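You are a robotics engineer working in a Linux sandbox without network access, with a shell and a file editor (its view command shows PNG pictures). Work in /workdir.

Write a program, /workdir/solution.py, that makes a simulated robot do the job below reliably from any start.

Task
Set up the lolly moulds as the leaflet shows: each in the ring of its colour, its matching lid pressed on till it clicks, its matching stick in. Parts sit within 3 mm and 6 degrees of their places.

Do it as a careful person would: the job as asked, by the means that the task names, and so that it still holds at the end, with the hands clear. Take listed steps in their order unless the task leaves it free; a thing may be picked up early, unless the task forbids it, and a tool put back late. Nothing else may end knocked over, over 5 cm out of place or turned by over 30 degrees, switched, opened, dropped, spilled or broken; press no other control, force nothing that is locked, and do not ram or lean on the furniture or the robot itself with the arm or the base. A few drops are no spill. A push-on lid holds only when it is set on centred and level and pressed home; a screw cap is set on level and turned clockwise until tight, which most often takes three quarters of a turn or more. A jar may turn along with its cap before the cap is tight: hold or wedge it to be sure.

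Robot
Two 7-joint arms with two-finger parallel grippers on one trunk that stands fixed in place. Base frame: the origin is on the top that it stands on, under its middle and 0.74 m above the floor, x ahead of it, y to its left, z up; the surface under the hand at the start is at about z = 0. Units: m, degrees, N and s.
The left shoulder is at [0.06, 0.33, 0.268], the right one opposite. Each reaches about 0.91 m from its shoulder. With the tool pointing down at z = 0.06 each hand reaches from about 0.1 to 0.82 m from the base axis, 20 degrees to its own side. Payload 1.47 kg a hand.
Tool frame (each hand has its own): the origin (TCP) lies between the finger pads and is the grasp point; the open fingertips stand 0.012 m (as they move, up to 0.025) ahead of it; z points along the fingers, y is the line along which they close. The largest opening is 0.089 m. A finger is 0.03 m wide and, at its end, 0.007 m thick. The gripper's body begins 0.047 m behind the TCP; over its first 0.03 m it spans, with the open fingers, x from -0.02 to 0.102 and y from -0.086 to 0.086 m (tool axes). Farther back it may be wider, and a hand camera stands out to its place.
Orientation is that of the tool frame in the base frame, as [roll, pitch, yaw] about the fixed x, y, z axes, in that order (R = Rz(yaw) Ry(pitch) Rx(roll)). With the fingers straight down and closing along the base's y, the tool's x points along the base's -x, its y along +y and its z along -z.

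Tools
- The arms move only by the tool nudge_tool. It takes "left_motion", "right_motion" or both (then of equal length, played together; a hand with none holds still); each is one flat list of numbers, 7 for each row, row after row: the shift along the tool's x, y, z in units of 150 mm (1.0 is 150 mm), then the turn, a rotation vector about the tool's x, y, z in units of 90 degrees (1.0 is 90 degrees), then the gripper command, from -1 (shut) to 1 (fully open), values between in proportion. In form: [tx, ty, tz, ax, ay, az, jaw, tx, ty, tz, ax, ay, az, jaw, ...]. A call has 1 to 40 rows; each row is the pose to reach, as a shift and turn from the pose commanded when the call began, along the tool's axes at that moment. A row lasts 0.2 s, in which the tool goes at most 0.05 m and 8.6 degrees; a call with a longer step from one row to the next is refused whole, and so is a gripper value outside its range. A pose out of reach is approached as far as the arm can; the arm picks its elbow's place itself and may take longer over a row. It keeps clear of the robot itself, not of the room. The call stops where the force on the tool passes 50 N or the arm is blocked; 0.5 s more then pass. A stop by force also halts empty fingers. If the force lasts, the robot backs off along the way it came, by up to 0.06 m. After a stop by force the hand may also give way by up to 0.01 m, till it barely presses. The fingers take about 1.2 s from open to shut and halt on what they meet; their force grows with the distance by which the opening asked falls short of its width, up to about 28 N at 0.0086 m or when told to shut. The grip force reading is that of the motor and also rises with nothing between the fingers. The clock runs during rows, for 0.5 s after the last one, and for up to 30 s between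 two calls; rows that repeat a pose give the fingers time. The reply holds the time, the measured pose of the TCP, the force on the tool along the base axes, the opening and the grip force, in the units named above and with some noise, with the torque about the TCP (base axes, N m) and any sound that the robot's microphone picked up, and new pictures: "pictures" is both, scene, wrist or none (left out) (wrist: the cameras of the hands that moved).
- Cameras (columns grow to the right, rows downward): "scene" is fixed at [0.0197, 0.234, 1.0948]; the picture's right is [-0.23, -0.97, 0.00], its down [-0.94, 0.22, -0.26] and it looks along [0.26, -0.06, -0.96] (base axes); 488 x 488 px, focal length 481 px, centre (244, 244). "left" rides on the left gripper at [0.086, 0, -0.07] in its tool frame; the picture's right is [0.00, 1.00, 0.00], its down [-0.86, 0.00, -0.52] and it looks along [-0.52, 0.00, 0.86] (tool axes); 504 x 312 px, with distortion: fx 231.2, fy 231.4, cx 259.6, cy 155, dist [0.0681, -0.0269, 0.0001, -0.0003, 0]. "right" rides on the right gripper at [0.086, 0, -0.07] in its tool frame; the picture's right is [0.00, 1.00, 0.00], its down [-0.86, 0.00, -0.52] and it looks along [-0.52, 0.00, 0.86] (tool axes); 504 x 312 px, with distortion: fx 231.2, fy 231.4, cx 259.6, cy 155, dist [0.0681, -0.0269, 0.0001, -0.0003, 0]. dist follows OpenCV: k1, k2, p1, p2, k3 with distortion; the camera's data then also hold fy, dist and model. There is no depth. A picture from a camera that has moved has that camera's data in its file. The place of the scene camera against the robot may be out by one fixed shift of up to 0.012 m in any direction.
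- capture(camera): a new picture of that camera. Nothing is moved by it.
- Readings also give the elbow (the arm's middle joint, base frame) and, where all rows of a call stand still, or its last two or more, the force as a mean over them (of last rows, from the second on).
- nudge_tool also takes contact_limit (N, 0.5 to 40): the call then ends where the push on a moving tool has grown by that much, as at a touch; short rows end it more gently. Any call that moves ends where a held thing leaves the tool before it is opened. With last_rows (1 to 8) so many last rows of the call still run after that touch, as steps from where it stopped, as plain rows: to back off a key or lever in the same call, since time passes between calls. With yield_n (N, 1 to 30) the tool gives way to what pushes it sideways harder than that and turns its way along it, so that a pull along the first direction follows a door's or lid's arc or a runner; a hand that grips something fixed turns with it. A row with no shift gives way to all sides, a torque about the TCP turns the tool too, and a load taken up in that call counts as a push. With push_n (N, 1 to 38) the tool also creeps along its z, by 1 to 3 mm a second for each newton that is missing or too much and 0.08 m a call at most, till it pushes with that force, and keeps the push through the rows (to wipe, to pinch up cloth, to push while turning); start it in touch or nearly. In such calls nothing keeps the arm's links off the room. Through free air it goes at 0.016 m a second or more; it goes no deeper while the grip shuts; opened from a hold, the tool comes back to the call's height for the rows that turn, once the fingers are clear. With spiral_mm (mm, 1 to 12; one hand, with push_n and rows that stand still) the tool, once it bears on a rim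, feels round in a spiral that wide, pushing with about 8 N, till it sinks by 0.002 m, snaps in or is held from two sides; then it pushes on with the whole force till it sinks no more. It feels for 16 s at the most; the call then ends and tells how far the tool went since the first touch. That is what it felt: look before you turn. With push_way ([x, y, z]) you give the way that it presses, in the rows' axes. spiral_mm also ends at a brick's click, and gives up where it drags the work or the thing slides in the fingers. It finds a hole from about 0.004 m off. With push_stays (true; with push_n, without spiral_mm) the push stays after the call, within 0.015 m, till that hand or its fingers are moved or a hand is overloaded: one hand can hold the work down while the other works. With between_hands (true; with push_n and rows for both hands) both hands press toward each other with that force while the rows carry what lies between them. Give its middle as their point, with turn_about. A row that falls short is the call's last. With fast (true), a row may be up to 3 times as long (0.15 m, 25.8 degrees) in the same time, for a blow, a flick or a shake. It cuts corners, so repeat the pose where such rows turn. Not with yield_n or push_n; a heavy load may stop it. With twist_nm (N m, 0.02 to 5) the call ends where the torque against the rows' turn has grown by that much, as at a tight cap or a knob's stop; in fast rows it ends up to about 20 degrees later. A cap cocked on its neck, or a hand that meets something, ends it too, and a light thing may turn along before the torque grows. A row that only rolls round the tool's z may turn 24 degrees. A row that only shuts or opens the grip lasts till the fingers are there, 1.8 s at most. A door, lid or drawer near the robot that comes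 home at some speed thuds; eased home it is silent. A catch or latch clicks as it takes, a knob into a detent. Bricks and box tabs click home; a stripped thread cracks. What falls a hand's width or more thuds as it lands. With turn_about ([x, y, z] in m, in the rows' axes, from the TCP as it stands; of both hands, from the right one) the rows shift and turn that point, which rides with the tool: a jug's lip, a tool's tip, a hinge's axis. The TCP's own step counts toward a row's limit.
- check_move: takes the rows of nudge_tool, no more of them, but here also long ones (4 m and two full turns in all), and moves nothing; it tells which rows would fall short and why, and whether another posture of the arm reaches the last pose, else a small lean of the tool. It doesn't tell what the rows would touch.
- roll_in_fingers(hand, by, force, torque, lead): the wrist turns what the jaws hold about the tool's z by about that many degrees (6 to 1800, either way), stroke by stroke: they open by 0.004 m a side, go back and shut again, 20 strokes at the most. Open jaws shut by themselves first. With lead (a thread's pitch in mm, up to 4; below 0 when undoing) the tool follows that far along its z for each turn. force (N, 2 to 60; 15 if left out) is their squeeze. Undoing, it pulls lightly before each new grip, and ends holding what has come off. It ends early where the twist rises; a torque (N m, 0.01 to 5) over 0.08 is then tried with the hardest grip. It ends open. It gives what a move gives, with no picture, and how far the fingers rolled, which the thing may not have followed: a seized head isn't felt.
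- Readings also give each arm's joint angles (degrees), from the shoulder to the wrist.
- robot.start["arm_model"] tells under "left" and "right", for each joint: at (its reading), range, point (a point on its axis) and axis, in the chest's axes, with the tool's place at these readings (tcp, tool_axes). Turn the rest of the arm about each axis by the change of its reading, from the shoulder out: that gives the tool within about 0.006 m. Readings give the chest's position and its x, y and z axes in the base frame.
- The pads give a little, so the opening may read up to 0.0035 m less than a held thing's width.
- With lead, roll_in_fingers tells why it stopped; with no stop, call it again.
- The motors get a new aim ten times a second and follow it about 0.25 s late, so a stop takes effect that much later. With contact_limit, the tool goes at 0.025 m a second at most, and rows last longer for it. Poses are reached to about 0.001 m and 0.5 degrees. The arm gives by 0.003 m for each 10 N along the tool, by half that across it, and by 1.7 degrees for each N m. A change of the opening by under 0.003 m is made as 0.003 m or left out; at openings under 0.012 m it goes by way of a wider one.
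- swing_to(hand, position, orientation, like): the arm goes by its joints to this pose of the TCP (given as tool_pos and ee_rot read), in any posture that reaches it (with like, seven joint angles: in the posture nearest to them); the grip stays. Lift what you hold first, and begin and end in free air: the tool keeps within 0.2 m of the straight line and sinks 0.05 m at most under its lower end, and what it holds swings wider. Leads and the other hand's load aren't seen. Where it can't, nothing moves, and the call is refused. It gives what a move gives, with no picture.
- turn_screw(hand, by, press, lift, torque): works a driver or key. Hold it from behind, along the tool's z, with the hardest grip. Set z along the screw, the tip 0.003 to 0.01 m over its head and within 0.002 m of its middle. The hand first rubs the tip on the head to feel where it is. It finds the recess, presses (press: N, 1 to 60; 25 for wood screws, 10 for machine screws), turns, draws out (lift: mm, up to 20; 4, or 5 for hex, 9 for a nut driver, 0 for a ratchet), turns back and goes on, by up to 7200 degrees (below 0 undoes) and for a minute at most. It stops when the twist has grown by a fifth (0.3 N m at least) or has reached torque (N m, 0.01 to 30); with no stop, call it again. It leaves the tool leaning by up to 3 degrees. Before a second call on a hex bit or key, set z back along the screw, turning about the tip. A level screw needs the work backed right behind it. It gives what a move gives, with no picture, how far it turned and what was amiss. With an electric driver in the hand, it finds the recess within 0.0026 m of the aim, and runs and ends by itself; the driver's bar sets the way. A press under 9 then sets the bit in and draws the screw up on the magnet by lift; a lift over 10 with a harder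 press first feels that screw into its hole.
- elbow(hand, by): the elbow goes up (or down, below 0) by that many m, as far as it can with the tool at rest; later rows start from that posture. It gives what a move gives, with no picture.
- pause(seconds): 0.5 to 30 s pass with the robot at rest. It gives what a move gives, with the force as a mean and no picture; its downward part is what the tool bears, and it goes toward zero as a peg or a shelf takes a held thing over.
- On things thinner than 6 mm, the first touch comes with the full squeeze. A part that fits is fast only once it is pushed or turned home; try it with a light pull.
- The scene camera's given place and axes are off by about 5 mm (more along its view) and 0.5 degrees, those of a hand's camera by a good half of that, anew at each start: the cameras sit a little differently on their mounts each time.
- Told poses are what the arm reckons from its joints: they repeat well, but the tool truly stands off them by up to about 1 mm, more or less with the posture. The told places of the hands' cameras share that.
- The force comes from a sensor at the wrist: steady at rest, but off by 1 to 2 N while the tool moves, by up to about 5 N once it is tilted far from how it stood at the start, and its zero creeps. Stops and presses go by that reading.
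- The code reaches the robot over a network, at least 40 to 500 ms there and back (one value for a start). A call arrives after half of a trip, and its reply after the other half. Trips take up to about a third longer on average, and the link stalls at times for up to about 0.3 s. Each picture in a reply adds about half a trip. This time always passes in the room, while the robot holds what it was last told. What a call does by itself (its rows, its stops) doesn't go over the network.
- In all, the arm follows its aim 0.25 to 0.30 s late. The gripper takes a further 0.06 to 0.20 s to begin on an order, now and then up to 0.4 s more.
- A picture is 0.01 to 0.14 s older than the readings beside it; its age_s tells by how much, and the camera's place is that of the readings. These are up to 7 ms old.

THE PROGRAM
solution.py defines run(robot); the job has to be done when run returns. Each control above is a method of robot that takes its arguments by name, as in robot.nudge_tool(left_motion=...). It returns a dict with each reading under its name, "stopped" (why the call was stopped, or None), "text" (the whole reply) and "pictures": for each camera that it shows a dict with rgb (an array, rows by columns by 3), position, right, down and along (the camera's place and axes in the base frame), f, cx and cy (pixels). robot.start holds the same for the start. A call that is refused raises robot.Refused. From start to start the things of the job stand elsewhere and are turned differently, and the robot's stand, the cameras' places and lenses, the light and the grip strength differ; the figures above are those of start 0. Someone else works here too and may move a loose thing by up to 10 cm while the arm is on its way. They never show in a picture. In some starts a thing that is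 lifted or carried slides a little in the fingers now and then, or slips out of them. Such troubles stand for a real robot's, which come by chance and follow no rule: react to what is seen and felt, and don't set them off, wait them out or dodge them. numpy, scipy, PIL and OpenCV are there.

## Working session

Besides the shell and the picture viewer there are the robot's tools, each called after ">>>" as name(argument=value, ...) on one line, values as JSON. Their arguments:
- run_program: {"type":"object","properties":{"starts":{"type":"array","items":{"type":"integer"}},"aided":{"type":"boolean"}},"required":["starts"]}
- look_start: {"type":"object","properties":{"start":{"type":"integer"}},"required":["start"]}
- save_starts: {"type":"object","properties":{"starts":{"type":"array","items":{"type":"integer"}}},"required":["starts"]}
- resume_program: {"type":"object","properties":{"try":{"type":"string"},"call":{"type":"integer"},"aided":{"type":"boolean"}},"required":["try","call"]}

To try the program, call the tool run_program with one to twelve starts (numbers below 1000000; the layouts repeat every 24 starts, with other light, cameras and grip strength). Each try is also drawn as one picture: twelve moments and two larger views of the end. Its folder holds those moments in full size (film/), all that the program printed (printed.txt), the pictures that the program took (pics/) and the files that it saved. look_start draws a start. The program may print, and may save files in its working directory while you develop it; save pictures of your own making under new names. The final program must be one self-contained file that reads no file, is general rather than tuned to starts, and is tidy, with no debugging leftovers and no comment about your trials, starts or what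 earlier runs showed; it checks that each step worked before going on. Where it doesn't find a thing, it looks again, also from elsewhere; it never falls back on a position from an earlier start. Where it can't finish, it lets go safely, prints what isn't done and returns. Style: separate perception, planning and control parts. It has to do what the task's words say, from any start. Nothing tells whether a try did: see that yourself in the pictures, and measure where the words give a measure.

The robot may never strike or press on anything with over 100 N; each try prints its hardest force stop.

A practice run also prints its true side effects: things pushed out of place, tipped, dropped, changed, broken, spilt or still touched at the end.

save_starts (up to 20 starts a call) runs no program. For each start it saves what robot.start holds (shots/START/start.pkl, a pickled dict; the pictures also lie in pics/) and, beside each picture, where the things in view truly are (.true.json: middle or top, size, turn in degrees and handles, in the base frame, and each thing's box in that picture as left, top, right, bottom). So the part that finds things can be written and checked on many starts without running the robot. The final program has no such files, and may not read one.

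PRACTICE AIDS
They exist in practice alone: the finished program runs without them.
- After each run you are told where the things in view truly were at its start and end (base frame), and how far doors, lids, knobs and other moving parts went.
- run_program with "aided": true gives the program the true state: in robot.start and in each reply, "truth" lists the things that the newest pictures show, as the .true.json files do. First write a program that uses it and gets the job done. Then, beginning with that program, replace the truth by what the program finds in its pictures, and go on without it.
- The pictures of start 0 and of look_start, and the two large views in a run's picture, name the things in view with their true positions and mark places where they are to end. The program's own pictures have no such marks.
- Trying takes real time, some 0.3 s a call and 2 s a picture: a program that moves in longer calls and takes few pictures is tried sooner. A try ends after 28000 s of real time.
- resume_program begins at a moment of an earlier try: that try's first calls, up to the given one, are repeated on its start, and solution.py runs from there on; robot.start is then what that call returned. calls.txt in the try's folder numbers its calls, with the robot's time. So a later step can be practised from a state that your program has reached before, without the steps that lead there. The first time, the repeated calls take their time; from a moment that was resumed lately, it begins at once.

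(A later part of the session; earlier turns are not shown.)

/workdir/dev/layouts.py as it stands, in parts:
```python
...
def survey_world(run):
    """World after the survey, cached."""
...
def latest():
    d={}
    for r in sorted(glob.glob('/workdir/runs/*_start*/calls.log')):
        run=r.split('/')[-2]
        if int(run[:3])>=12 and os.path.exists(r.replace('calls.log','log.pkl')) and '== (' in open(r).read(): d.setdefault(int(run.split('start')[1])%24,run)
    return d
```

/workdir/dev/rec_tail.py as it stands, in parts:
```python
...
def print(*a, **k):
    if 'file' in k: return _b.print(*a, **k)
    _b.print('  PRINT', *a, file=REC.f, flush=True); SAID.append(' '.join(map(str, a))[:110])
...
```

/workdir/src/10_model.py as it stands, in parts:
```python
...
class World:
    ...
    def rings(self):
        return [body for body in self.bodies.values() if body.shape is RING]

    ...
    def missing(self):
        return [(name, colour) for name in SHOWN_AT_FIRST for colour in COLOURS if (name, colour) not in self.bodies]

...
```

```bash
cd /workdir && cat src/30_planning.py
```

```text
# ======================================================================================
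# Planning: clear postures, strokes and routes
# ======================================================================================

PARK = np.radians([12, 10, 0, 47, 0, 123, 0])
JOINT_LEVERS = np.array([0.6, 0.6, 0.4, 0.45, 0.25, 0.25, 0.12])
JOINT_COSTS = np.array([0.3, 0.3, 0.3, 0.3, 0.3, 0.3, 0.12])
ROBOT_MARGIN = 0.008
OTHER_ARM_MARGIN = 0.008
ROOM_MARGIN = 0.012
LEAST_GAP = 0.002
ROUTE_MARGIN = 0.012
HEADINGS = np.radians(np.arange(0, 360, 15))
PLAY = 0.018
CARRY_HEIGHT = 0.145
STAND_BACK = {"mould": 0.0, "lid": 0.03, "stick": 0.035}
WRISTS = (0, 1, -1)
# Costs: of a plan that needs no bettering, of a pick that a stopover should replace, of a plan that is a last choice.
EASY, CRAMPED, AWKWARD = 6.0, 11.0, 15.0
# How far from upright a part may be let go on the table, in degrees: it then stands, or lies ready for another turn.
RELEASE_TILTS = {"mould": (0, 85), "lid": (0, 25, 40, 90, 180), "stick": (85,)}
TOPPLES_AT = np.radians(55)

# A grasp: how high on the part's axis the fingertips cross it, how wide the part is there, how far the tool
# is tilted against the axis, how far toward the fingers' lower corner and behind their ends the crossing lies,
# whether the part can be seated when held so, and how far the fingers are spun from closing across the axis.
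Grasp = namedtuple("Grasp", "tip width tilt aside depth seats spin", defaults=[0.0, 0.0, False, 0.0])
Plan = namedtuple("Plan", "cost hand grasp wrist")

# A stroke is the tool's way between a work pose and a posture over it, as a list of shifts from the work pose.
Stroke = namedtuple("Stroke", "cost work way posture")


def either_way(*degrees):
    return [sign * np.radians(angle) for angle in degrees for sign in (1, -1)]


GRASPS = {
    "mould": [
        *(Grasp(0.056, 0.042, tilt, seats=True) for tilt in [0.0, *either_way(20, 35, 45, 58)]),
        *(Grasp(0.061, 0.042, tilt, depth=0.008) for tilt in either_way(72, 85, 100)),
        *(Grasp(0.058, 0.040, tilt) for tilt in either_way(125, 140)),
        *(Grasp(0.0375, 0.075, np.pi / 2, depth=0.008, spin=spin) for spin in either_way(90))],
    "lid": [
        Grasp(0.0147, 0.016, 0.0, aside=0.008, seats=True),
        *(Grasp(0.0147 + 0.007 * abs(np.sin(tilt)), 0.016, tilt, aside=0.008) for tilt in either_way(12, 22, 35, 45)),
        *(Grasp(0.007, 0.048, tilt, depth=0.004) for tilt in either_way(35, 50, 65, 80, 95, 110, 125, 140, 160))],
    "stick": [
        Grasp(0.072, 0.013, 0.0, seats=True),
        *(Grasp(0.080, 0.013, tilt, aside=0.007, seats=True) for tilt in either_way(20, 35, 45, 55, 65)),
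        *(Grasp(0.087, 0.013, tilt, depth=0.003) for tilt in either_way(83, 97)),
        *(Grasp(tip, 0.006, tilt, depth=0.002) for tip in (0.048, 0.034) for tilt in either_way(83, 97))]}


def body_distance(points, body):
    """The distance to a body whose pieces are taken as cylinders."""
    along = (points - body.foot) @ body.axis
    across = np.sqrt(np.maximum(((points - body.foot) ** 2).sum(-1) - along ** 2, 0))
    gaps = [np.maximum(across - max(radius for _, radius in piece),
                       np.maximum(piece[0][0] - along, along - piece[-1][0])) for piece in body.shape.pieces]
    return np.min(gaps, 0)


def sphere_gaps(centres, radii, others, other_radii):
    """For each row of spheres, the least gap to the other spheres."""
    squares = ((centres ** 2).sum(-1)[..., None] + (others ** 2).sum(-1)[..., None, :]
               - 2 * centres @ np.swapaxes(others, -1, -2))
    return (np.sqrt(np.maximum(squares, 0)) - radii[:, None] - other_radii).min((-1, -2))


class Space:
    """The room as one arm meets it, with a given opening of its hand and perhaps a load."""

    def __init__(self, world, arm, other_arm, opening, load=None, skip=(), margin=0.0):
        self.world, self.arm, self.margin = world, arm, margin
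        self.robot = np.vstack([other_arm + [0, 0, 0, OTHER_ARM_MARGIN], MAST])
        self.gripper = hand_spheres(opening)
        self.guarded = np.vstack([self.gripper, HAND_GUARD])
        self.laden = self.gripper if load is None else np.vstack([self.gripper, load.spheres()])
        self.boxes = world.furniture()
        self.bodies = [body for key, body in world.bodies.items() if key not in skip and body.shape is not RING]

    def thing_distance(self, points):
        """The distance from points to the table and the things on it."""
        distance = np.minimum(points[..., 2], 0.12)
        low = points[..., 2] < 0.22
        if low.any():
            gaps = [box_distance(points[low], box) for box in self.boxes]
            gaps += [body_distance(points[low], body) for body in self.bodies]
            distance[low] = np.min(gaps + [distance[low]], 0)
        return distance

    def room_distance(self, points):
        return np.minimum(self.world.leaflet_distance(points), points[..., 1] - self.world.wall)

    def _gaps(self, centres, radii):
        plate = box_distance(centres, MAST_PLATE)
        return np.min([(self.thing_distance(centres) - radii).min(-1) - self.margin,
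                       (self.room_distance(centres) - radii).min(-1) - ROOM_MARGIN,
                       (plate - radii).min(-1) - ROBOT_MARGIN,
                       sphere_gaps(centres, radii, self.robot[:, :3], self.robot[:, 3]) - ROBOT_MARGIN], 0)

    def hand_gaps(self, positions, axes, laden=False):
        spheres = self.laden if laden else self.gripper
        return self._gaps(positions[:, None] + spheres[:, :3] @ axes.transpose(0, 2, 1), spheres[:, 3])

    def arm_gaps(self, postures):
        """How far the arm's links stay from the room, and its far links and hand from its near ones."""
        arm = self.arm
        centres = arm.link_centres(postures)
        positions, axes = arm.tools(postures)
        hand = positions[:, None] + self.guarded[:, :3] @ axes.transpose(0, 2, 1)
        moving, near, far = arm.links > 1, arm.links < 3, arm.links > 4
        own = np.min([sphere_gaps(centres[:, far], arm.radii[far], centres[:, near], arm.radii[near]),
                      sphere_gaps(hand, self.guarded[:, 3], centres[:, ~far], arm.radii[~far]),
                      sphere_gaps(hand[:, len(self.gripper):], HAND_GUARD[:, 3], self.robot[:, :3], self.robot[:, 3])], 0)
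        return np.minimum(self._gaps(centres[:, moving], arm.radii[moving]), own - ROBOT_MARGIN)

    def gaps(self, postures):
        return np.minimum(self.arm_gaps(postures), self.hand_gaps(*self.arm.tools(postures), laden=True))

    def posture_costs(self, postures, present):
        """Favours an upright and bent elbow, a straight wrist, room in the joints and little travel."""
        swivel = np.abs(postures[:, 2] * np.sin(postures[:, 1])) + 0.5 * np.abs(postures[:, 4])
        cramped = np.maximum(0, 1 - self.arm.room_in_joints(postures) / np.radians(25)) ** 2
        stretched = crowding(postures[:, 3] - np.radians(25), np.radians(30))
        return swivel + 2 * cramped + stretched + 0.5 * np.abs(postures - present) @ JOINT_COSTS

    def repeat_cost(self, pose):
        """Makes a new attempt at a step differ from those before it."""
        return 5.0 * sum(arm is self.arm and np.linalg.norm(pose.position - tried.position) < 0.02
                         and np.abs(pose.axes - tried.axes).max() < 0.28 for arm, tried in self.world.tried)

    def strokes(self, poses, ways, present, wrist=0):
        """The feasible strokes to some work poses with one family of the wrist, best first.

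        For each pose, ways lists shifts from it, in order, up to the top of the stroke.
        """
        positions = np.array([pose.position for pose in poses])
        axes = np.array([pose.axes for pose in poses])
        ways = np.array(ways, float)
        corners = np.concatenate([np.zeros_like(ways[:, :1]), ways], 1)
        shifts = np.concatenate([np.linspace(a, b, 4)[1:] for a, b in
                                 zip(corners.transpose(1, 0, 2), ways.transpose(1, 0, 2))])
        hand_gaps = np.min([self.hand_gaps(positions + shift, axes) for shift in [0.0, *shifts]], 0)
        for shift in shifts[2:]:
            hand_gaps[self.hand_gaps(positions + shift, axes, laden=True) < 0] = 0
        usable = np.flatnonzero(hand_gaps > LEAST_GAP)
        if not len(usable):
            return []
        postures, owners = self.arm.solutions(positions[usable], axes[usable])
        kept = wrist_family(postures) == wrist
        postures, owners = postures[kept], usable[owners[kept]]
        costs = crowding(hand_gaps, 0.025) + [self.repeat_cost(pose) for pose in poses]
        costs = costs[owners] + self.posture_costs(postures, present)
        order = np.argsort(costs)
        found = []
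        for batch in np.array_split(order, max(1, len(order) // 200)):
            if len(found) >= 30 or not len(batch):
                break
            gaps = self.arm_gaps(postures[batch])
            batch, gaps = batch[gaps > LEAST_GAP], gaps[gaps > LEAST_GAP]
            if not len(batch):
                continue
            rising, which = postures[batch], owners[batch]
            for shift in shifts:
                rising, missed = self.arm.follow(rising, positions[which] + shift[which], axes[which])
                sound = (missed < 5e-4) & (self.arm.room_in_joints(rising) > np.radians(3)) & (rising[:, 3] > 0.62)
                gaps = np.where(sound, np.minimum(gaps, self.arm_gaps(rising)), -1)
            totals = costs[batch] + crowding(gaps, 0.03) + 4 * crowding(gaps, 0.01)
            found += [Stroke(total, poses[owner], ways[owner], posture)
                      for total, gap, owner, posture in zip(totals, gaps, which, rising) if gap > LEAST_GAP]
        return sorted(found, key=lambda stroke: stroke.cost)

    def route(self, start, goal):
        """Postures that lead from one posture to another by clear joint moves, or None."""
        nodes = np.array([start, goal])
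        node_gaps = self.gaps(nodes)
        if self._clear(start, goal, node_gaps):
            return [goal]
        vias = self._vias(start, goal)
        via_gaps = self.gaps(vias)
        keep = via_gaps > min(LEAST_GAP, node_gaps.max())
        keep &= np.isin(wrist_family(vias), wrist_family(nodes))
        nodes, node_gaps = np.vstack([nodes, vias[keep]]), np.append(node_gaps, via_gaps[keep])
        lengths = np.linalg.norm((nodes[:, None] - nodes) * JOINT_LEVERS, axis=2) + 0.15
        queue, reached = [(0.0, 0.0, 0, ())], set()
        for _ in range(2500):
            if not queue:
                break
            _, gone, node, trail = heapq.heappop(queue)
            if node in reached or trail and not self._clear(nodes[trail[-1]], nodes[node],
                                                            node_gaps[[trail[-1], node]]):
                continue
            if node == 1:
                return [nodes[k] for k in trail[1:]] + [goal]
            reached.add(node)
            for other in set(range(len(nodes))) - reached:
                so_far = gone + lengths[node, other]
                heapq.heappush(queue, (so_far + (other != 1) * lengths[other, 1], so_far, other, trail + (node,)))
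        return None

    def _clear(self, start, goal, end_gaps):
        """Whether a joint move keeps its distance; near an end it may be as close as that end is."""
        length = np.abs(goal - start) @ JOINT_LEVERS
        shares = np.linspace(0, 1, int(length / 0.025) + 3)[1:-1]
        needed = np.min([np.full(len(shares), LEAST_GAP), end_gaps[0] - 0.001 + 0.05 * shares * length,
                         end_gaps[1] - 0.001 + 0.05 * (1 - shares) * length], 0)
        postures = start + shares[:, None] * (goal - start)
        return all((self.gaps(postures[k::3]) >= needed[k::3]).all() for k in range(min(3, len(shares))))

    def _vias(self, start, goal):
        """Postures near the direct move, with the hand raised or drawn aside, and some over the table."""
        shares = np.array([0, 0.25, 0.5, 0.75, 1])
        offsets = np.array([(0, 0, 0.04), (0, 0, 0.1), (0, 0, 0.22), (0.08, 0, 0.03), (0.16, 0, 0.1), (0.3, 0, 0.12),
                            (-0.1, 0, 0.08), (0.05, 0.12, 0.08), (0.05, -0.12, 0.08)])
        postures = np.repeat(start + shares[:, None] * (goal - start), len(offsets), 0)
        positions, axes = self.arm.tools(postures)
        postures, _ = self.arm.follow(postures, positions + np.tile(offsets, (len(shares), 1)), axes, rounds=8)
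        general = np.radians([(heading + twist, lean, -twist, bend, 0, 180 - lean - bend, 0)
                              for heading in (-45, 15, 60) for twist in (0, 45) for lean, bend in ((0, 90), (-15, 125))])
        general[:, 6] = (start[6] + goal[6]) / 2
        postures = np.vstack([postures, general, PARK])
        return postures[self.arm.room_in_joints(postures) > np.radians(2)]

    def can_glide(self, posture, poses):
        """Whether the arm stays clear as the tool is led through some poses."""
        postures = [posture[None]]
        for pose in poses:
            postures.append(self.arm.follow(postures[-1], pose.position[None], pose.axes[None], rounds=8)[0])
        gaps = self.arm_gaps(np.vstack(postures))
        return gaps.min() >= min(0, gaps[0])

    def pieces(self, start, goal):
        """Splits a joint move until the tool keeps near the straight line of each piece.

        The robot finds a posture with the forearm rolled over only from a similar one.
        """
        shares = np.linspace(0, 1, 9)[:, None]
        positions = self.arm.tools(start + shares * (goal - start))[0]
        astray = np.linalg.norm(positions - positions[0] - shares * (positions[-1] - positions[0]), axis=1).max()
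        easy = min(max(abs(start[4]), abs(goal[4])), np.abs(goal - start)[:6].max()) < np.radians(24)
        if easy and astray < 0.15 and positions[:, 2].min() > positions[[0, -1], 2].min() - 0.03:
            return [goal]
        middle = (start + goal) / 2
        return self.pieces(start, middle) + self.pieces(middle, goal)


def crowding(gaps, wanted):
    return 3 * np.clip(1 - gaps / wanted, 0, None) ** 2


def downward(heading):
    """Tool axes with the fingers straight down and the camera on the side away from the heading."""
    return about(2, heading) @ np.diag([-1.0, 1.0, -1.0])


def grasp_pose(part, grasp, heading):
    """The tool's pose for a grasp, turned by the heading about the part's axis. At 0 the fingers close level."""
    frame = about(2, np.arctan2(part.axis[1], part.axis[0])) @ about(1, part.tilt)
    axes = frame @ downward(heading) @ about(1, grasp.tilt) @ about(2, grasp.spin)
    aside = grasp.aside * np.clip(-axes[2, 0] / 0.2, -1, 1)
    return Pose(part.at(grasp.tip) - axes @ [aside, 0, fingertip_reach(grasp.width) - grasp.depth], axes)


def aligned(axes, load, target):
    """The tool's pose, with axes near the given ones, that brings its load to the target."""
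    axes = shortest_turn(axes @ load.axis, target.axis) @ axes
    return Pose(target.foot - axes @ load.foot, axes)


class Planner:
    """Chooses hands, grasps and strokes. It counts on the idle arm being parked."""

    def __init__(self, world, arms, posture_of):
        self.world, self.arms, self.posture_of = world, arms, posture_of

    def space(self, hand, opening, load=None, skip=()):
        idle = self.arms[other(hand)].spheres(PARK, FULL_OPENING)
        return Space(self.world, self.arms[hand], idle, opening, load, skip)

    def picks(self, hand, part, grasp, wrist):
        """Strokes that take the part. They lead back along the tool, or straight out of a holder, and then up."""
        poses = [grasp_pose(part, grasp, heading) for heading in HEADINGS]
        poses = [pose for pose in poses if pose.axes[2, 2] < -0.42 and abs(pose.axes[2, 1]) < 0.3]
        if not poses:
            return []
        enclosed = any(box_distance(part.foot, box) < -0.005 for box in self.world.furniture())
        points, ways = np.vstack(part.rims(12)) - part.at(grasp.tip), []
        for pose in poses:
            back = part.axis if enclosed else -pose.axes[:, 2]
            rise = max(0.01, CARRY_HEIGHT - min(part.lowest, part.foot[2]) - 0.075 * back[2])
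            ways.append([min(0.06, (points @ back).max() + 0.01) * back, 0.075 * back, 0.075 * back + rise * UP])
        space = self.space(hand, grasp.width + PLAY, None if enclosed else part.carried(poses[0].inverse()), {part.key})
        return space.strokes(poses, ways, self.posture_of(hand), wrist)

    def placings(self, hand, load, grasp, wrist, target):
        """Strokes that set the load down. At their top the hand stands back, so that the camera sees past the load."""
        level = aligned(downward(0.0), load, target)
        pivot = target.middle
        poses = [Pose(pivot + spin @ (level.position - pivot), spin @ level.axes) for spin in about(2, HEADINGS)]
        ways = [[approach_height(target) * UP, (approach_height(target) + 0.012) * UP,
                 (CARRY_HEIGHT - target.lowest) * UP + STAND_BACK[load.name] * unit(np.cross(pose.axes[:, 1], UP))]
                for pose in poses]
        skip = {load.key} | {(name, load.colour) for name in WHOLE if (name, load.colour) in self.world.seated}
        return self.space(hand, grasp.width + PLAY, load, skip).strokes(poses, ways, self.posture_of(hand), wrist)

    def direct(self, part, active=None):
        """The best plan to pick a part and seat it with one hand, or None. A laden wrist does not roll over."""
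        seat, plans = self.world.seat(part), []
        for grasp in (grasp for grasp in GRASPS[part.name] if grasp.seats):
            for wrist in WRISTS:
                for hand in HANDS:
                    picks = self.picks(hand, part, grasp, wrist)
                    placings = picks and self.placings(hand, part.carried(picks[0].work.inverse()), grasp, wrist, seat)
                    if placings:
                        cost = picks[0].cost + placings[0].cost + 0.8 * (hand != active)
                        plans.append(Plan(cost, hand, grasp, wrist))
                if plans and min(plans).cost < EASY:
                    break
            if plans and min(plans).cost < AWKWARD:
                break
        return min(plans, default=None)

    def free_spots(self, key):
        """Places on the table with room for a part, the roomiest first."""
        space = self.space(HANDS[0], 0.0, skip={key})
        spots = np.array([(x, y, 0.0) for x in np.arange(0.2, 0.53, 0.02) for y in np.arange(-0.55, 0.56, 0.02)])
        room = np.min([space.room_distance(spots)] + [box_distance(spots, box) for box in space.boxes]
                      + [body_distance(spots + 0.007 * UP, body) for body in space.bodies], 0)
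        scores = np.minimum(room, 0.1) - 0.1 * np.linalg.norm(spots - [0.35, 0, 0], axis=1)
        chosen = []
        for index in np.argsort(-scores):
            if room[index] > 0.045 and all(np.linalg.norm(spots[index] - spot) > 0.08 for spot in chosen):
                chosen.append(spots[index])
        return chosen[:10]

    def stopover(self, hand, load, grasp, wrist, tilt):
        """Strokes that let the load go on the table, at that tilt, at a place from where it can be seated."""
        lean = np.sign(grasp.tilt) * (abs(grasp.tilt) - tilt)
        if abs(lean) > np.radians(66):
            return []
        hanging = load.carried(Pose(np.zeros(3), downward(0.0) @ about(1, lean))) if tilt else load.placed(np.zeros(3))
        for spot in self.free_spots(load.key):
            target = hanging.placed(hanging.foot + spot - [*hanging.middle[:2], hanging.lowest], hanging.axis)
            strokes = self.placings(hand, load, grasp, wrist, target)
            upright = strokes and self.direct(load.placed(spot))
            if upright and (tilt < TOPPLES_AT or load.name == "lid"):
                return strokes
            for work in {id(stroke.work): stroke.work for stroke in strokes if upright}.values():
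                lying = self.direct(load.carried(work))
                if lying and lying.cost < upright.cost + EASY:
                    return [stroke for stroke in strokes if stroke.work is work]
        return []

    def choose(self, part, active):
        """A plan that seats the part, or else leaves it more upright or easier to get at; None if there is neither."""
        plan = self.direct(part, active)
        if plan is not None and self.picks(plan.hand, part, plan.grasp, plan.wrist)[0].cost < CRAMPED:
            return plan
        picks = [(Plan(stroke.cost + 4 * abs(grasp.tilt), hand, grasp, wrist), stroke.work)
                 for grasp, hand, wrist in product(GRASPS[part.name], HANDS, WRISTS)
                 for stroke in self.picks(hand, part, grasp, wrist)[:1]]
        for tilt in release_tilts(part):
            for detour, work in sorted(picks, key=lambda pick: pick[0].cost)[:8]:
                if self.stopover(detour.hand, part.carried(work.inverse()), detour.grasp, detour.wrist, tilt):
                    return detour
        return plan


def release_tilts(part):
    """The tilts at which a part that is taken from this pose may be let go, the best first."""
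    return [tilt for tilt in np.radians(RELEASE_TILTS[part.name]) if tilt < part.tilt + 0.4]


def approach_height(target):
    """How far over the target a load still hangs free of its seat."""
    return (MOUTH_HEIGHT[target.name] - target.foot[2] if target.lowest > 0.003 else 0.004) + 0.011
```

```bash
cd /workdir && cat src/40_control.py src/45_motion.py
```

```text
# ======================================================================================
# Control: the robot's calls
# ======================================================================================

ROW_SHIFT, ROW_TURN = 0.15, np.pi / 2
STEP_SHIFT, STEP_TURN = 0.035, np.radians(7.5)
TOUCH_STEP, TOUCH_FORCE = 0.004, 4.0
MOST_ROWS = 40
LONGEST_ROUTE = 48


class Setback(Exception):
    """A step did not go as planned; the job takes stock and tries again."""


class Control:
    """Sends moves. Keeps the latest readings, the opening that each hand was last told and a count of clicks."""

    def __init__(self, robot):
        self.robot = robot
        self.reading = robot.start
        self.jaws = {hand: FULL_OPENING for hand in HANDS}
        self.clicks = 0

    def tool(self, hand):
        return Pose(np.array(self.reading[hand + "_tool_pos"], float),
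                    Rotation.from_euler("xyz", self.reading[hand + "_ee_rot"], degrees=True).as_matrix())

    def posture(self, hand):
        return np.radians(self.reading[hand + "_joint angles"])

    def opening(self, hand):
        return self.reading[hand + "_gripper_width"]

    def stopped(self):
        return self.reading["stopped"]

    def picture(self, hand):
        return self.robot.capture(camera=hand)["pictures"][hand]

    def wait(self):
        self.reading = self.robot.pause(seconds=1.0)

    def swing(self, hand, pose, posture):
        """A joint move; False if it was refused."""
        angles = Rotation.from_matrix(pose.axes).as_euler("xyz", degrees=True)
        try:
            self.reading = self.robot.swing_to(hand=hand, position=pose.position.tolist(),
                                               orientation=angles.tolist(), like=np.degrees(posture).tolist())
        except self.robot.Refused:
            return False
        if self.stopped():
            raise Setback(self.stopped())
        return True

    def glide(self, hand, *poses):
        """Moves the tool through free air, in straight lines through some poses.

        Rows count from the pose last commanded, which a push leaves off the true one; a second move makes up for that.
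        """
        for way in (poses, poses[-1:]):
            self._nudge(hand, self._rows(hand, way, STEP_SHIFT))
            log('glide err', ((self.tool(hand).position - poses[-1].position) * 1000).round(1), np.degrees(Rotation.from_matrix(self.tool(hand).axes @ poses[-1].axes.T).as_rotvec()).round(1))  # DEV
            if self.stopped():
                raise Setback(self.stopped())
            if np.linalg.norm(self.tool(hand).position - poses[-1].position) < 0.006:
                return
        raise Setback("a move fell short")

    def feel(self, hand, *poses):
        """Moves the tool slowly through some poses, and stops at a touch."""
        self._nudge(hand, self._rows(hand, poses, TOUCH_STEP), contact_limit=TOUCH_FORCE)
        log('feel err', ((self.tool(hand).position - poses[-1].position) * 1000).round(1), np.degrees(Rotation.from_matrix(self.tool(hand).axes @ poses[-1].axes.T).as_rotvec()).round(1))  # DEV

    def grip(self, hand, opening):
        """Drives the fingers to an opening, waits for them and gives the opening that they came to."""
        if opening != self.jaws[hand]:
            self.jaws[hand] = opening
            self._nudge(hand, [np.zeros(6)])
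        return self.opening(hand)

    def push(self, hand, force, **options):
        """Presses downward with that force, from a touch."""
        way = self.tool(hand).axes.T @ -UP
        if way[2] < 0.99:
            options["push_way"] = way.tolist()
        self._nudge(hand, [np.zeros(6)] * 5, push_n=force, **options)

    def _rows(self, hand, poses, step):
        start = self.tool(hand)
        rows = [np.zeros(6)]
        for pose in poses:
            row = np.append((pose.position - start.position) @ start.axes,
                            Rotation.from_matrix(start.axes.T @ pose.axes).as_rotvec())
            change = row - rows[-1]
            count = int(max(np.linalg.norm(change[:3]) / step, np.linalg.norm(change[3:]) / STEP_TURN)) + 1
            rows += list(np.linspace(rows[-1], row, min(count, MOST_ROWS // len(poses)) + 1)[1:])
        return rows[1:]

    def _nudge(self, hand, rows, **options):
        jaw = np.clip(2 * self.jaws[hand] / FULL_OPENING - 1, -1, 1)
        motion = [float(value) for row in rows for value in (*row[:3] / ROW_SHIFT, *row[3:] / ROW_TURN, jaw)]
        try:
            self.reading = self.robot.nudge_tool(**{hand + "_motion": motion}, **options)
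        except self.robot.Refused as refusal:
            raise Setback(f"a move was refused: {refusal}")
        self.clicks += any(sound in str(self.reading.get("heard")) for sound in ("snap", "click"))


# What a hand holds: the grasp, the part in the tool frame, and the stroke by which it was taken.
Load = namedtuple("Load", "grasp part origin")


class Motion:
    """Moves the working arm, and its load if it has one, along clear ways."""

    def __init__(self, control, arms, world):
        self.control, self.arms, self.world = control, arms, world
        self.hand = "right"
        self.load = None
        self.way_out = []

    def tool(self):
        return self.control.tool(self.hand)

    def posture(self):
        return self.control.posture(self.hand)

    def spheres(self, hand):
        return self.arms[hand].spheres(self.control.posture(hand), self.control.opening(hand))

    def space(self):
        """The room for the working arm as things stand."""
        part = self.load and self.load.part
        return Space(self.world, self.arms[self.hand], self.spheres(other(self.hand)),
                     self.control.opening(self.hand), part, {part and part.key}, ROUTE_MARGIN)

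    def holds(self):
        """Whether the fingers are still kept apart by the load."""
        return self.control.opening(self.hand) > 0.4 * self.load.grasp.width

    def travel(self, goal):
        """Takes the arm to a posture; False if there is no way."""
        arm, space, route = self.arms[self.hand], self.space(), []
        for _ in range(LONGEST_ROUTE):
            present = self.posture()
            if arm.alike(present, goal):
                return True
            route = route or space.route(present, goal)
            if route is None:
                log('no route', self.hand, np.degrees(present).round(), np.degrees(goal).round(), space.gaps(np.array([present, goal])).round(3))  # DEV
                return False
            posture, *route = space.pieces(present, route[0]) + route[1:]
            if not self._swing(space, posture):
                print('swing failed', self.hand, np.degrees(present).round(), np.degrees(posture).round(), np.degrees(self.posture()).round())  # DEV
                return False
            if np.abs(self.posture() - posture).max() > np.radians(10):
                route = []
        return False

    def _swing(self, space, posture):
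        """One joint move. The robot may refuse one that tilts a load; the tool is then led along it by rows."""
        arm, present = self.arms[self.hand], self.posture()
        if self.control.swing(self.hand, arm.tool(posture), posture):
            return arm.alike(self.posture(), posture)
        poses = [arm.tool(step) for step in np.linspace(present, posture, 5)[1:]]
        tilts = max(angle_between(pose.axes[2], self.tool().axes[2]) for pose in poses) > np.radians(8)
        if not (self.load and tilts and space.can_glide(present, poses)):
            return False
        for pose in poses:
            self.control.glide(self.hand, pose)
        log('special glided', np.degrees(posture).round(), np.degrees(self.posture()).round())  # DEV
        return True

    def reach(self, strokes):
        """Goes to the top of the best stroke that there is a way to."""
        for stroke in strokes[:30:5]:
            self.world.tried.append((self.arms[self.hand], stroke.work))
            if self.travel(stroke.posture):
                log('stroke', self.hand, round(stroke.cost, 2), np.degrees(stroke.posture).round())  # DEV
                return stroke
        raise Setback("there was no clear way for the arm")

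    def work_with(self, hand):
        """Parks the other arm and makes this one the working one."""
        self.hand = other(hand)
        self.travel(PARK)
        self.hand = hand

    def hover(self, stroke, work):
        """Goes down a stroke until the tool stands just short of the work pose."""
        self.way_out = [work.shifted(shift) for shift in stroke.way]
        self.control.glide(self.hand, *self.way_out[-2::-1])

    def touch(self, stroke, work, beyond=0.0):
        """Feels its way from there to the work pose, or beyond it; gives how far short of it the tool stopped."""
        back = unit(stroke.way[0])
        self.way_out = [work.shifted(shift) for shift in stroke.way]
        self.control.feel(self.hand, self.way_out[0].shifted(-0.003 * back), work.shifted(-beyond * back))
        return (self.tool().position - work.position) @ back

    def leave(self):
        """Goes back to the top of the stroke that the tool is in, if it is in one."""
        height = self.tool().position[2]
        poses, self.way_out = [pose for pose in self.way_out[1:] if pose.position[2] > height + 0.002], []
        if poses:
            self.control.glide(self.hand, *poses)

    def release(self):
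        """Opens the fingers, and gives the part where it was let go."""
        part = self.load.part.carried(self.tool())
        self.control.grip(self.hand, self.load.grasp.width + PLAY - 0.003)
        self.load = None
        return part
```

```bash
cd /workdir && cat src/50_job.py; cat dev/layouts.py dev/t_choose.py dev/sum.sh build.sh dev/rec_tail.py
```

```text
# ======================================================================================
# The job: what to look at, and what to do in which order
# ======================================================================================

LOOK_ROUND = np.radians([-120, 0, 120])
VIEWPOINTS = (("right", 0.34, -0.2), ("left", 0.34, 0.22), ("right", 0.32, -0.44), ("left", 0.32, 0.44),
              ("right", 0.34, 0.0), ("right", 0.26, -0.6), ("right", 0.47, -0.1), ("left", 0.47, 0.15))
PRESS_FORCES = (26, 38)
# How far above its seat a part may come to a stop and still be in it, for it may have slid down in the fingers.
SEATED_WITHIN = {"mould": 0.015, "lid": 0.007, "stick": 0.015}
ATTEMPTS = 6
PASSES = 3


class Lookout:
    """Takes pictures with the hand cameras, and keeps what is known of the world up to date."""

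    def __init__(self, motion, first_pictures):
        self.motion, self.world = motion, motion.world
        self.cameras = {hand: Camera(first_pictures[hand]) for hand in HANDS}

    def view(self):
        motion, hand = self.motion, self.motion.hand
        own = motion.spheres(hand)[:np.sum(motion.arms[hand].links < 5)]
        return View(motion.control.picture(hand), self.cameras[hand], motion.tool(), motion.control.opening(hand),
                    np.vstack([own, motion.spheres(other(hand)), MAST]))

    def look(self):
        """Takes a picture, sees how the load sits in the fingers, and makes sure that no other part has moved."""
        view, load = self.view(), self.motion.load
        if load:
            if not self.motion.holds():
                raise Setback("it slipped from the fingers")
            self.motion.load = load._replace(part=fit_held(view, load.part, load.grasp.tip, self.world))
            self.world.put(self.motion.load.part.carried(view.tool))
        if review(view, self.world, load and load.part.key):
            raise Setback("something has been moved")
        return view

    def look_round(self, hand, places):
        """Takes three pictures, turning the wrist between them, at the first place with room for it."""
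        motion = self.motion
        if not motion.load:
            motion.work_with(hand)
        space, present = motion.space(), motion.posture()
        for place in places:
            poses = [Pose(np.array(place), downward(heading)) for heading in HEADINGS]
            for stroke in space.strokes(poses, np.zeros((len(poses), 1, 3)), present)[:12:4]:
                postures = np.tile(stroke.posture, (len(LOOK_ROUND), 1))
                postures[:, 6] = LOOK_ROUND * (-1 if present[6] > 0 else 1)
                if stroke.cost < 4 and space.gaps(postures).min() > LEAST_GAP and motion.travel(postures[0]):
                    return [self.view() for posture in postures if motion.travel(posture)]
        return []

    def look_from(self, viewpoint):
        hand, x, y = viewpoint
        return self.look_round(hand, [(x + ahead, y, 0.3) for ahead in (0, 0.04, 0.08)])

    def look_over(self, point, hand=None, heights=(0.22,)):
        """Pictures from close over a point on the table; unless a hand is named, with the one on that side."""
        hand = hand or ("left" if point[1] > 0 else "right")
        away = unit((point - self.motion.arms[hand].shoulder) * [1, 1, 0])
        shifts = [far * way for far in (0, 0.05, 0.1, 0.15, 0.2) for way in (away, np.eye(3)[0], -away)]
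        return self.look_round(hand, [np.append(point[:2], z) + shift for shift in shifts[2:] for z in heights])

    def survey(self):
        """Finds the room's limits and all the things, and learns how the cameras sit."""
        views = self.look_from(VIEWPOINTS[0]) + self.look_from(VIEWPOINTS[1])
        measure_room(views, self.world)
        take_stock(views, self.world)
        for viewpoint in VIEWPOINTS[2:]:
            if self.world.missing():
                views += self.look_from(viewpoint)
                take_stock(views, self.world)
        if not self.world.rings():
            raise Setback("the stand was not found")
        for hand in (self.motion.hand, other(self.motion.hand)):
            views += self.look_over(self.world.stand_middle(), hand)
            calibrate(self.cameras[hand], [view for view in views if view.camera is self.cameras[hand]], self.world)
        take_stock(views, self.world)

    def search(self, key):
        """Looks for a part in any pose: from over its last place, then from one viewpoint after another."""
        last = self.world.strays.pop(key, None)
        views = [] if last is None else self.look_over(last)
        for viewpoint in (*VIEWPOINTS, None):
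            if views and self.world.can_seat(key) and sits(views, self.world.seat(resting(*key)), self.world):
                return self.world.put_seated(resting(*key))
            if views and (part := find_anyhow(views, key, self.world)):
                return self.inspect(part, views) if part.tilt else self.world.put(part)
            views += self.look_from(viewpoint) if viewpoint else []

    def inspect(self, part, views):
        """Looks at a fallen part from as low as there is room, where its outline tells more of how it lies."""
        self.world.put(part)
        views = views + self.look_over(part.middle, heights=(0.1, 0.14, 0.18, 0.22))
        self.world.lose(part)
        self.world.put(find_anyhow(views, part.key, self.world) or part)

    def sight(self, view, part):
        """Measures where a part is that should be near its known place."""
        fit = refine([view], [part], TURNING_ON_TABLE, self.world)
        log('sight', part.key, ((fit.bodies[0].foot - part.foot) * 1000).round(1), round(fit.support, 2), fit.in_sight, (fit.bodies[0].foot * 1000).round(1))  # DEV
        if fit.support < 0.55 or fit.in_sight < 20:
            self.world.lose(part)
            raise Setback("it is not where it was")
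        self.world.put(*fit.bodies)
        return fit.bodies[0]

    def sight_seat(self, view, part):
        """Measures where the stand is, and what the part is to sit on."""
        world = self.world
        fit = refine([view], world.stand(), TURNING_ON_TABLE, world, (8, 4, 2))
        log('stand', ((fit.bodies[0].foot - world.stand()[0].foot) * 1000).round(1), round(fit.support, 2), fit.in_sight)  # DEV
        if fit.support < 0.5 or fit.in_sight < 80:
            find_stand([view], world)
            raise Setback("the stand is not where it was")
        world.put(*fit.bodies)
        if part.name != "mould":
            base = world.bodies[SEATED_ON[part.name], part.colour]
            fit = refine([view], [base], 0.05 * ON_TABLE, world, (4, 2))
            log('base', base.key, ((fit.bodies[0].foot - base.foot) * 1000).round(1), round(fit.support, 2), fit.in_sight, 'to ring', ((fit.bodies[0].foot - world.bodies['ring', base.colour].foot) * 1000).round(1)[:2])  # DEV
            world.put(*fit.bodies)
        return world.seat(part)

    def confirm(self, views, key):
        """Gives up a seated part if it is seen not to be there. For a lid its click counts."""
        part = self.world.bodies[key]
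        if sits(views, part, self.world) is False and part.name != "lid":
            self.world.lose(part)
            raise Setback("it is not seen in its place")


class Job:
    def __init__(self, robot):
        start = robot.start
        arms = {hand: Arm(hand, start["arm_model"][hand], start["chest position"]) for hand in HANDS}
        self.world = World()
        self.control = Control(robot)
        self.planner = Planner(self.world, arms, self.control.posture)
        self.motion = Motion(self.control, arms, self.world)
        self.lookout = Lookout(self.motion, start["pictures"])
        spheres = self.motion.spheres("right")
        self.world.wall = min(self.world.wall, (spheres[:, 1] - spheres[:, 3]).min() - 0.005)

    def pick(self, part, plan):
        """Takes a part, looking at it from above and again from just short of it."""
        motion, lookout, grasp = self.motion, self.lookout, plan.grasp
        motion.work_with(plan.hand)
        stroke = motion.reach(self.planner.picks(plan.hand, part, grasp, plan.wrist))
        held = part.shown_as(WHOLE[part.name]).carried(stroke.work.inverse())
        self.control.grip(plan.hand, grasp.width + PLAY)
        view = lookout.look()
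        if colour_share(view, part, self.world) is not None:
            part = lookout.sight(view, part)
        motion.hover(stroke, aligned(stroke.work.axes, held, part))
        part = lookout.sight(lookout.look(), part)
        work = aligned(stroke.work.axes, held, part)
        short = motion.touch(stroke, work)
        if short > 0.003 or abs(self.control.grip(plan.hand, 0.0) - grasp.width) > 0.005:
            self.world.lose(part)
            raise Setback("the fingers did not close on it")
        taken = part.carried(motion.tool().inverse())
        taken.foot[1], taken.axis[1] = held.foot[1], held.axis[1]
        log('held', self.control.opening(plan.hand), (taken.foot * 1000).round(1), np.degrees(taken.axis[:2]).round(1))  # DEV
        motion.load = Load(grasp, held.placed(taken.foot, unit(taken.axis)), stroke._replace(work=work))
        motion.leave()

    def seat(self):
        """Puts the load in its place, if this hand can do so with this grasp."""
        motion, lookout, (grasp, part, _) = self.motion, self.lookout, self.motion.load
        strokes = grasp.seats and self.planner.placings(motion.hand, part, grasp, wrist_family(motion.posture()),
                                                        self.world.seat(part))
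        if not strokes:
            return
        stroke = motion.reach(strokes)
        target = lookout.sight_seat(lookout.look(), part)
        work, clicks = aligned(stroke.work.axes, motion.load.part, target), self.control.clicks
        motion.hover(stroke, work)
        short = motion.touch(stroke, work, 0.003)
        log('high', round(short * 1000, 1))  # DEV
        if part.name == "stick" and abs(short + SEAT_HEIGHT["stick"] - MOUTH_HEIGHT["stick"]) < 0.006:
            self.control.push(motion.hand, 8, spiral_mm=5)
            short = motion.tool().position[2] - work.position[2]
        if short > SEATED_WITHIN[part.name] or not motion.holds():
            raise Setback("it did not go in")
        if part.name == "lid":
            self.press_home(clicks)
        motion.release()
        self.world.put_seated(part)
        motion.leave()
        lookout.confirm([lookout.view()], part.key)

    def press_home(self, clicks_before):
        for force in PRESS_FORCES:
            self.control.push(self.motion.hand, force)
            if self.control.clicks > clicks_before:
                return
        raise Setback("it did not click")

    def set_down(self):
        """Leaves the load at a stopover on the table, to be taken afresh."""
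        motion, (grasp, part, origin) = self.motion, self.motion.load
        for tilt in release_tilts(part.carried(origin.work)):
            if strokes := self.planner.stopover(motion.hand, part, grasp, wrist_family(motion.posture()), tilt):
                return self.lower(motion.reach(strokes))

    def put_back(self):
        self.lower(self.motion.reach([self.motion.load.origin]))

    def lower(self, stroke):
        """Goes gently down a stroke until the load rests, and lets go of it."""
        motion, part = self.motion, self.motion.load.part
        self.lookout.look()
        work = stroke.work.shifted(part.carried(stroke.work).foot - motion.load.part.carried(stroke.work).foot)
        gentle = stroke._replace(way=stroke.way[1:])
        motion.hover(gentle, work)
        if motion.touch(gentle, work, 0.005) > 0.012:
            raise Setback("something is in the way")
        self.world.lose(motion.release())
        motion.leave()

    def let_go(self):
        """The last resort: lowers the load where it is, until it rests on something."""
        motion, tool = self.motion, self.motion.tool()
        motion.way_out = [tool, tool]
        self.control.feel(motion.hand, tool.shifted(-(motion.load.part.carried(tool).lowest + 0.005) * UP))
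        self.world.lose(motion.release())
        motion.leave()

    def attempt(self, key, step, *arguments):
        """Does a step. After a setback it notes a lost load, frees the fingers and draws the hand back."""
        motion, control = self.motion, self.control
        try:
            step(*arguments)
        except Setback as setback:
            print(f"{key[1]} {key[0]}: {setback}")
            control.wait()
            if motion.load and not motion.holds():
                self.world.lose(motion.load.part.carried(motion.tool()))
                motion.load = None
            with suppress(Setback):
                if not motion.load and control.jaws[motion.hand] == 0:
                    control.grip(motion.hand, control.opening(motion.hand) + PLAY)
                motion.leave()

    def set_up(self, key):
        """Tries to get one part seated, and ends with the hand empty."""
        world = self.world
        world.tried.clear()
        for _ in range(ATTEMPTS):
            for stray in {*world.strays, key} - set(world.bodies):
                self.attempt(stray, self.lookout.search, stray)
            if key not in world.bodies or key in world.seated:
                return
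            part = world.bodies[key]
            plan = self.planner.choose(part, self.motion.hand)
            log('==', key, (part.foot * 1000).round(), plan)  # DEV
            if plan is None:
                print(f"{key[1]} {key[0]}: out of reach for now")
                return
            if not plan.grasp.seats or plan.grasp.tilt or plan.wrist: log('special', key, part.foot.round(3), plan.hand, plan.wrist, round(np.degrees(plan.grasp.tilt)), plan.grasp.seats)  # DEV
            self.attempt(key, self.pick, part, plan)
            for step in (self.seat, self.seat, self.seat, self.set_down, self.set_down, self.put_back, self.let_go):
                if self.motion.load:
                    self.attempt(key, step)

    def to_do(self, name):
        """The parts of one kind whose turn it is, from the working hand's side of the table to the other."""
        world, side = self.world, self.motion.arms[self.motion.hand].side
        keys = [(name, colour) for colour in COLOURS if (name, colour) not in world.seated and world.can_seat((name, colour))]
        return sorted(keys, key=lambda key: side * world.bodies[key].foot[1] if key in world.bodies else np.inf)

    def run(self):
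        """Follows the leaflet's steps in their order, and has a last look at the result."""
        self.lookout.survey()
        for name in WHOLE:
            for _ in range(PASSES):
                for key in self.to_do(name):
                    self.set_up(key)
        views = self.lookout.look_over(self.world.stand_middle(), self.motion.hand)
        for key in sorted(key for key in self.world.seated if key[0] == "stick"):
            self.attempt(key, self.lookout.confirm, views, key)
            self.set_up(key)

    def finish(self):
        with suppress(Setback):
            self.motion.travel(PARK)
        left = [f"{colour} {name}" for name in WHOLE for colour in COLOURS if (name, colour) not in self.world.seated]
        print("Not done: " + ", ".join(left) if left else "All six moulds are set up.")


def run(robot):
    job = Job(robot)
    try:
        job.run()
    except Setback as setback:
        print(f"Stopped: {setback}")
    job.finish()
from replay import *
import glob,os,re
def survey_world(run):
    """World after the survey, cached."""
    f=f'/workdir/dev/cache/{run}.pkl'
    if os.path.exists(f): return pickle.load(open(f,'rb'))
    log=load(run); txt=open(f'/workdir/runs/{run}/calls.log').read()
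    last=int(re.findall(r'^(\d+) ',txt[:txt.index('== (')],re.M)[-1])
    vs,c=views_of(log[:last+1]); w=World(); measure_room(vs[:6],w); take_stock(vs,w)
    for h in HANDS: calibrate(c[h],[v for v in vs if v.hand==h],w)
    take_stock(vs,w)
    st={k:v for k,v in log[0][2].items() if k!='pictures'}
    os.makedirs('/workdir/dev/cache',exist_ok=True); pickle.dump((w,st),open(f,'wb')); return w,st
def latest():
    d={}
    for r in sorted(glob.glob('/workdir/runs/*_start*/calls.log')):
        run=r.split('/')[-2]
        if int(run[:3])>=12 and os.path.exists(r.replace('calls.log','log.pkl')) and '== (' in open(r).read(): d.setdefault(int(run.split('start')[1])%24,run)
    return d
from layouts import *
from multiprocessing import Pool
import time
def go(a):
    s,run=a; w,st=survey_world(run); out=[]
    arms={h:Arm(h,st['arm_model'][h],st['chest position']) for h in HANDS}
    P=Planner(w,arms,lambda h:PARK)
    out.append(f'{s} stand {w.stand_middle()[:2].round(2)} wall {w.wall:.2f} missing {w.missing()}')
    for name in WHOLE:
        for c in COLOURS:
            if (name,c) not in w.bodies: continue
            part=w.bodies[name,c]; t=time.time(); p=P.choose(part,'right'); t=time.time()-t
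            if p is None: out.append(f'   {name} {c} {part.foot[:2].round(2)} NONE {t:.0f}s')
            elif p.grasp!=GRASPS[name][0] or not P.direct(part) or p.cost>9: out.append(f'   {name} {c} {part.foot[:2].round(2)} {p.hand} w{p.wrist} tilt {np.degrees(p.grasp.tilt):.0f} tip {p.grasp.tip:.3f} cost {p.cost:.1f} direct {bool(P.direct(part))} {t:.0f}s')
            w.put_seated(part)
    return '\n'.join(out)
if __name__=='__main__':
    d=latest(); d={s:r for s,r in sorted(d.items()) if len(sys.argv)<2 or str(s) in sys.argv[1:]}
    with Pool(2) as p:
        for o in p.imap(go,d.items()): print(o,flush=True)
#!/bin/bash
# summary of the runs whose number is given
for d in $(ls -d /workdir/runs/$1_start* | sort -t t -k3 -n); do echo "## $(basename $d)"; grep -E "PRINT|NOTE|REFUSED|gone|no route|fallen|neck|SLID|Traceback" $d/calls.log | cut -c1-${2:-170} | head -${3:-25}; done
#!/bin/bash
cd /workdir
cat src/[0-9]*.py > dev/core.py
if [ "$1" = final ]; then grep -v '# DEV$' dev/core.py > solution.py; else cat dev/core.py dev/rec_tail.py > solution.py; fi
python3 -m py_compile solution.py


# ---- development recorder ----
import pickle as _pickle, traceback as _tb, time as _time
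_run = run
class _Rec:
    def __init__(s, r):
        s._r = r; s.start = r.start; s.Refused = r.Refused; s.log = [('start', {}, r.start)]
        s.f = open('calls.log', 'w'); s.n = 0; s.t = _time.process_time()
    def __getattr__(s, name):
        def call(**k):
            s.n += 1; cpu = _time.process_time() - s.t
            hand = k.get('hand') or k.get('camera') or ('left' if 'left_motion' in k else 'right')
            o = {a: (b if 'motion' not in a else len(b) // 7) for a, b in k.items() if a not in ('hand', 'like', 'orientation', 'position')}
            try:
                r = getattr(s._r, name)(**k)
            except s.Refused as e:
                s.log.append((name, k, 'REFUSED ' + str(e))); print(s.n, 'REFUSED', name, e, file=s.f, flush=True); s.t = _time.process_time(); raise
            s.log.append((name, k, r))
            ex = {a: b for a, b in r.items() if not a.startswith(('left_', 'right_', 'chest', 'time', 'text', 'pictures', 'truth', 'stopped', 'taken', 'head pan')) and 'allow' not in a}
            dq = ''
            if 'like' in k and not r['stopped']:
                d = np.abs(np.array(k['like']) - r[hand + '_joint angles']).max()
                if d > 3: dq = ' LIKE-OFF %s %s' % (np.round(k['like']), r[hand + '_joint angles'])
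            st = (r.get('stopped') or '').replace('the force on the tool changed by as much as was asked', 'TOUCH').split('; the commanded')[0]
            print(s.n, r.get('time'), 'cpu%.1f' % cpu, name[:5], hand, o, r.get(hand + '_tool_pos'), r.get(hand + '_gripper_width'), r.get(hand + '_ft_force'), st, ex or '', dq, file=s.f, flush=True)
            if (st and 'TOUCH' not in st) or any(a != 'heard' or b != 'snap' for a, b in ex.items() if 'so far' not in a and 'first touch' not in a): print('  NOTE call', s.n, r.get('time'), st, ex, file=s.f)
            s.t = _time.process_time()
            return r
        return call
def log(*words):
    print('     ', *words, file=REC.f, flush=True)
import builtins as _b
def print(*a, **k):
    if 'file' in k: return _b.print(*a, **k)
    _b.print('  PRINT', *a, file=REC.f, flush=True); SAID.append(' '.join(map(str, a))[:110])
SAID = []
def run(robot):
    global REC
    REC = r = _Rec(robot)
    try:
        _run(r)
    except Exception:
        print(_tb.format_exc(), file=r.f); print('CRASH', _tb.format_exc()[-100:])
    finally:
        _b.print(len(SAID), 'lines; last:', SAID[-1] if SAID else '')
        _pickle.dump(r.log, open('log.pkl', 'wb'))
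```

```bash
cd /workdir/dev && cat replay.py && python3 -c "
from layouts import *
d=latest()
for s,r in sorted(d.items()):
    w,st=survey_world(r); print(s,r,len(w.rings()),w.missing())
"
```

```text
import pickle, sys, numpy as np, cv2
sys.path.insert(0,'/workdir/dev')
from core import *
import core
def load(run):
    return pickle.load(open(f'/workdir/runs/{run}/log.pkl','rb'))
def views_of(log, cams=None):
    start=log[0][2]
    arms={h:Arm(h,start['arm_model'][h],start['chest position']) for h in HANDS}
    cams=cams or {h:Camera(start['pictures'][h]) for h in HANDS}
    rd=dict(start); out=[]
    for n,(name,k,r) in enumerate(log):
        if isinstance(r,str) or n==0: continue
        rd={**rd,**r}
        for h in HANDS:
            if h in r.get('pictures',{}):
                o=HANDS[1-HANDS.index(h)]
                sp=lambda h: arms[h].spheres(np.radians(rd[h+'_joint angles']),rd[h+'_gripper_width'])
                tool=Pose(np.array(rd[h+'_tool_pos']),Rotation.from_euler('xyz',rd[h+'_ee_rot'],degrees=True).as_matrix())
                v=View(r['pictures'][h],cams[h],tool,rd[h+'_gripper_width'],np.vstack([sp(h)[:np.sum(arms[h].links<5)],sp(o),MAST]))
                v.hand=h; v.call=n; v.raw=r['pictures'][h]['rgb']; v.truth=r.get('truth'); out.append(v)
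    return out,cams
PAL={'red':(255,0,0),'orange':(255,140,0),'yellow':(255,255,0),'green':(0,220,0),'blue':(0,80,255),'purple':(200,0,255)}
def maskimg(v):
    im=(np.clip(v.rgb,0,255).mean(2,keepdims=True).repeat(3,2)*0.5).astype(np.uint8)
    for c,m in v.strengths.items():
        lv=COLOUR_LIMITS[c][2]
        for k,l in enumerate(lv): im[m>l]=(np.array(PAL[c])*(k+2)/(len(lv)+1)).astype(np.uint8)
    im[v.hidden>0]=im[v.hidden>0]//2+np.array([0,50,50],np.uint8)
    return im
def draw(v,bodies,scale=1,col=(255,255,255),im=None):
    if im is None: im=cv2.resize(v.raw,None,fx=scale,fy=scale,interpolation=cv2.INTER_CUBIC)
    for b in bodies:
        if b is None or not v.faces(b.middle): continue
        for p in v.project(outline(v,b)[0]):
            x,y=np.round((p+0.5)*scale-0.5).astype(int)
            if 0<=x<im.shape[1] and 0<=y<im.shape[0]: im[y,x]=col
    return im
def save(ims,name,cols=3):
    ims=list(ims)
    while len(ims)%cols: ims.append(np.zeros_like(ims[0]))
    cv2.imwrite('/workdir/dev/'+name,np.vstack([np.hstack(ims[i:i+cols]) for i in range(0,len(ims),cols)])[...,::-1])
import re
def calibrated_views(run):
    """Views with the camera mounts that the run itself found."""
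    log=load(run); txt=open(f'/workdir/runs/{run}/calls.log').read()
    cams={h:Camera(log[0][2]['pictures'][h]) for h in HANDS}
    for m in re.finditer(r"captu (left|right) [^\n]*\n\s+calib True \d+ \S+ \[([^\]]*)\] \[([^\]]*)\]",txt):
        c=cams[m[1]]; c.shift=np.array(m[2].split(),float)/1000; c.twist=np.radians(np.array(m[3].split(),float)); c.calibrated=True
    return views_of(log,cams)[0],log,txt
def true_body(v,name,colour):
    for t in v.truth or []:
        w=t['name'].split()
        if w[0]==colour and w[-1]==name:
            b=Body(WHOLE[name],colour,np.zeros(3)); return b.placed(np.array(t['centre'])-b.height/2*UP),t
    return None,None
2 013_start2 0 []
3 013_start3 0 []
4 013_start4 0 []
5 017_start5 6 []
6 013_start6 0 []
8 013_start8 0 []
9 013_start9 0 []
10 013_start10 0 []
11 014_start11 0 []
12 013_start12 0 []
13 013_start13 0 []
14 016_start14 0 []
15 016_start15 0 []
16 016_start16 0 []
17 016_start17 0 []
18 016_start18 0 []
19 016_start19 0 []
20 016_start20 0 []
21 016_start21 0 []
22 016_start22 0 []
23 016_start23 0 []
```

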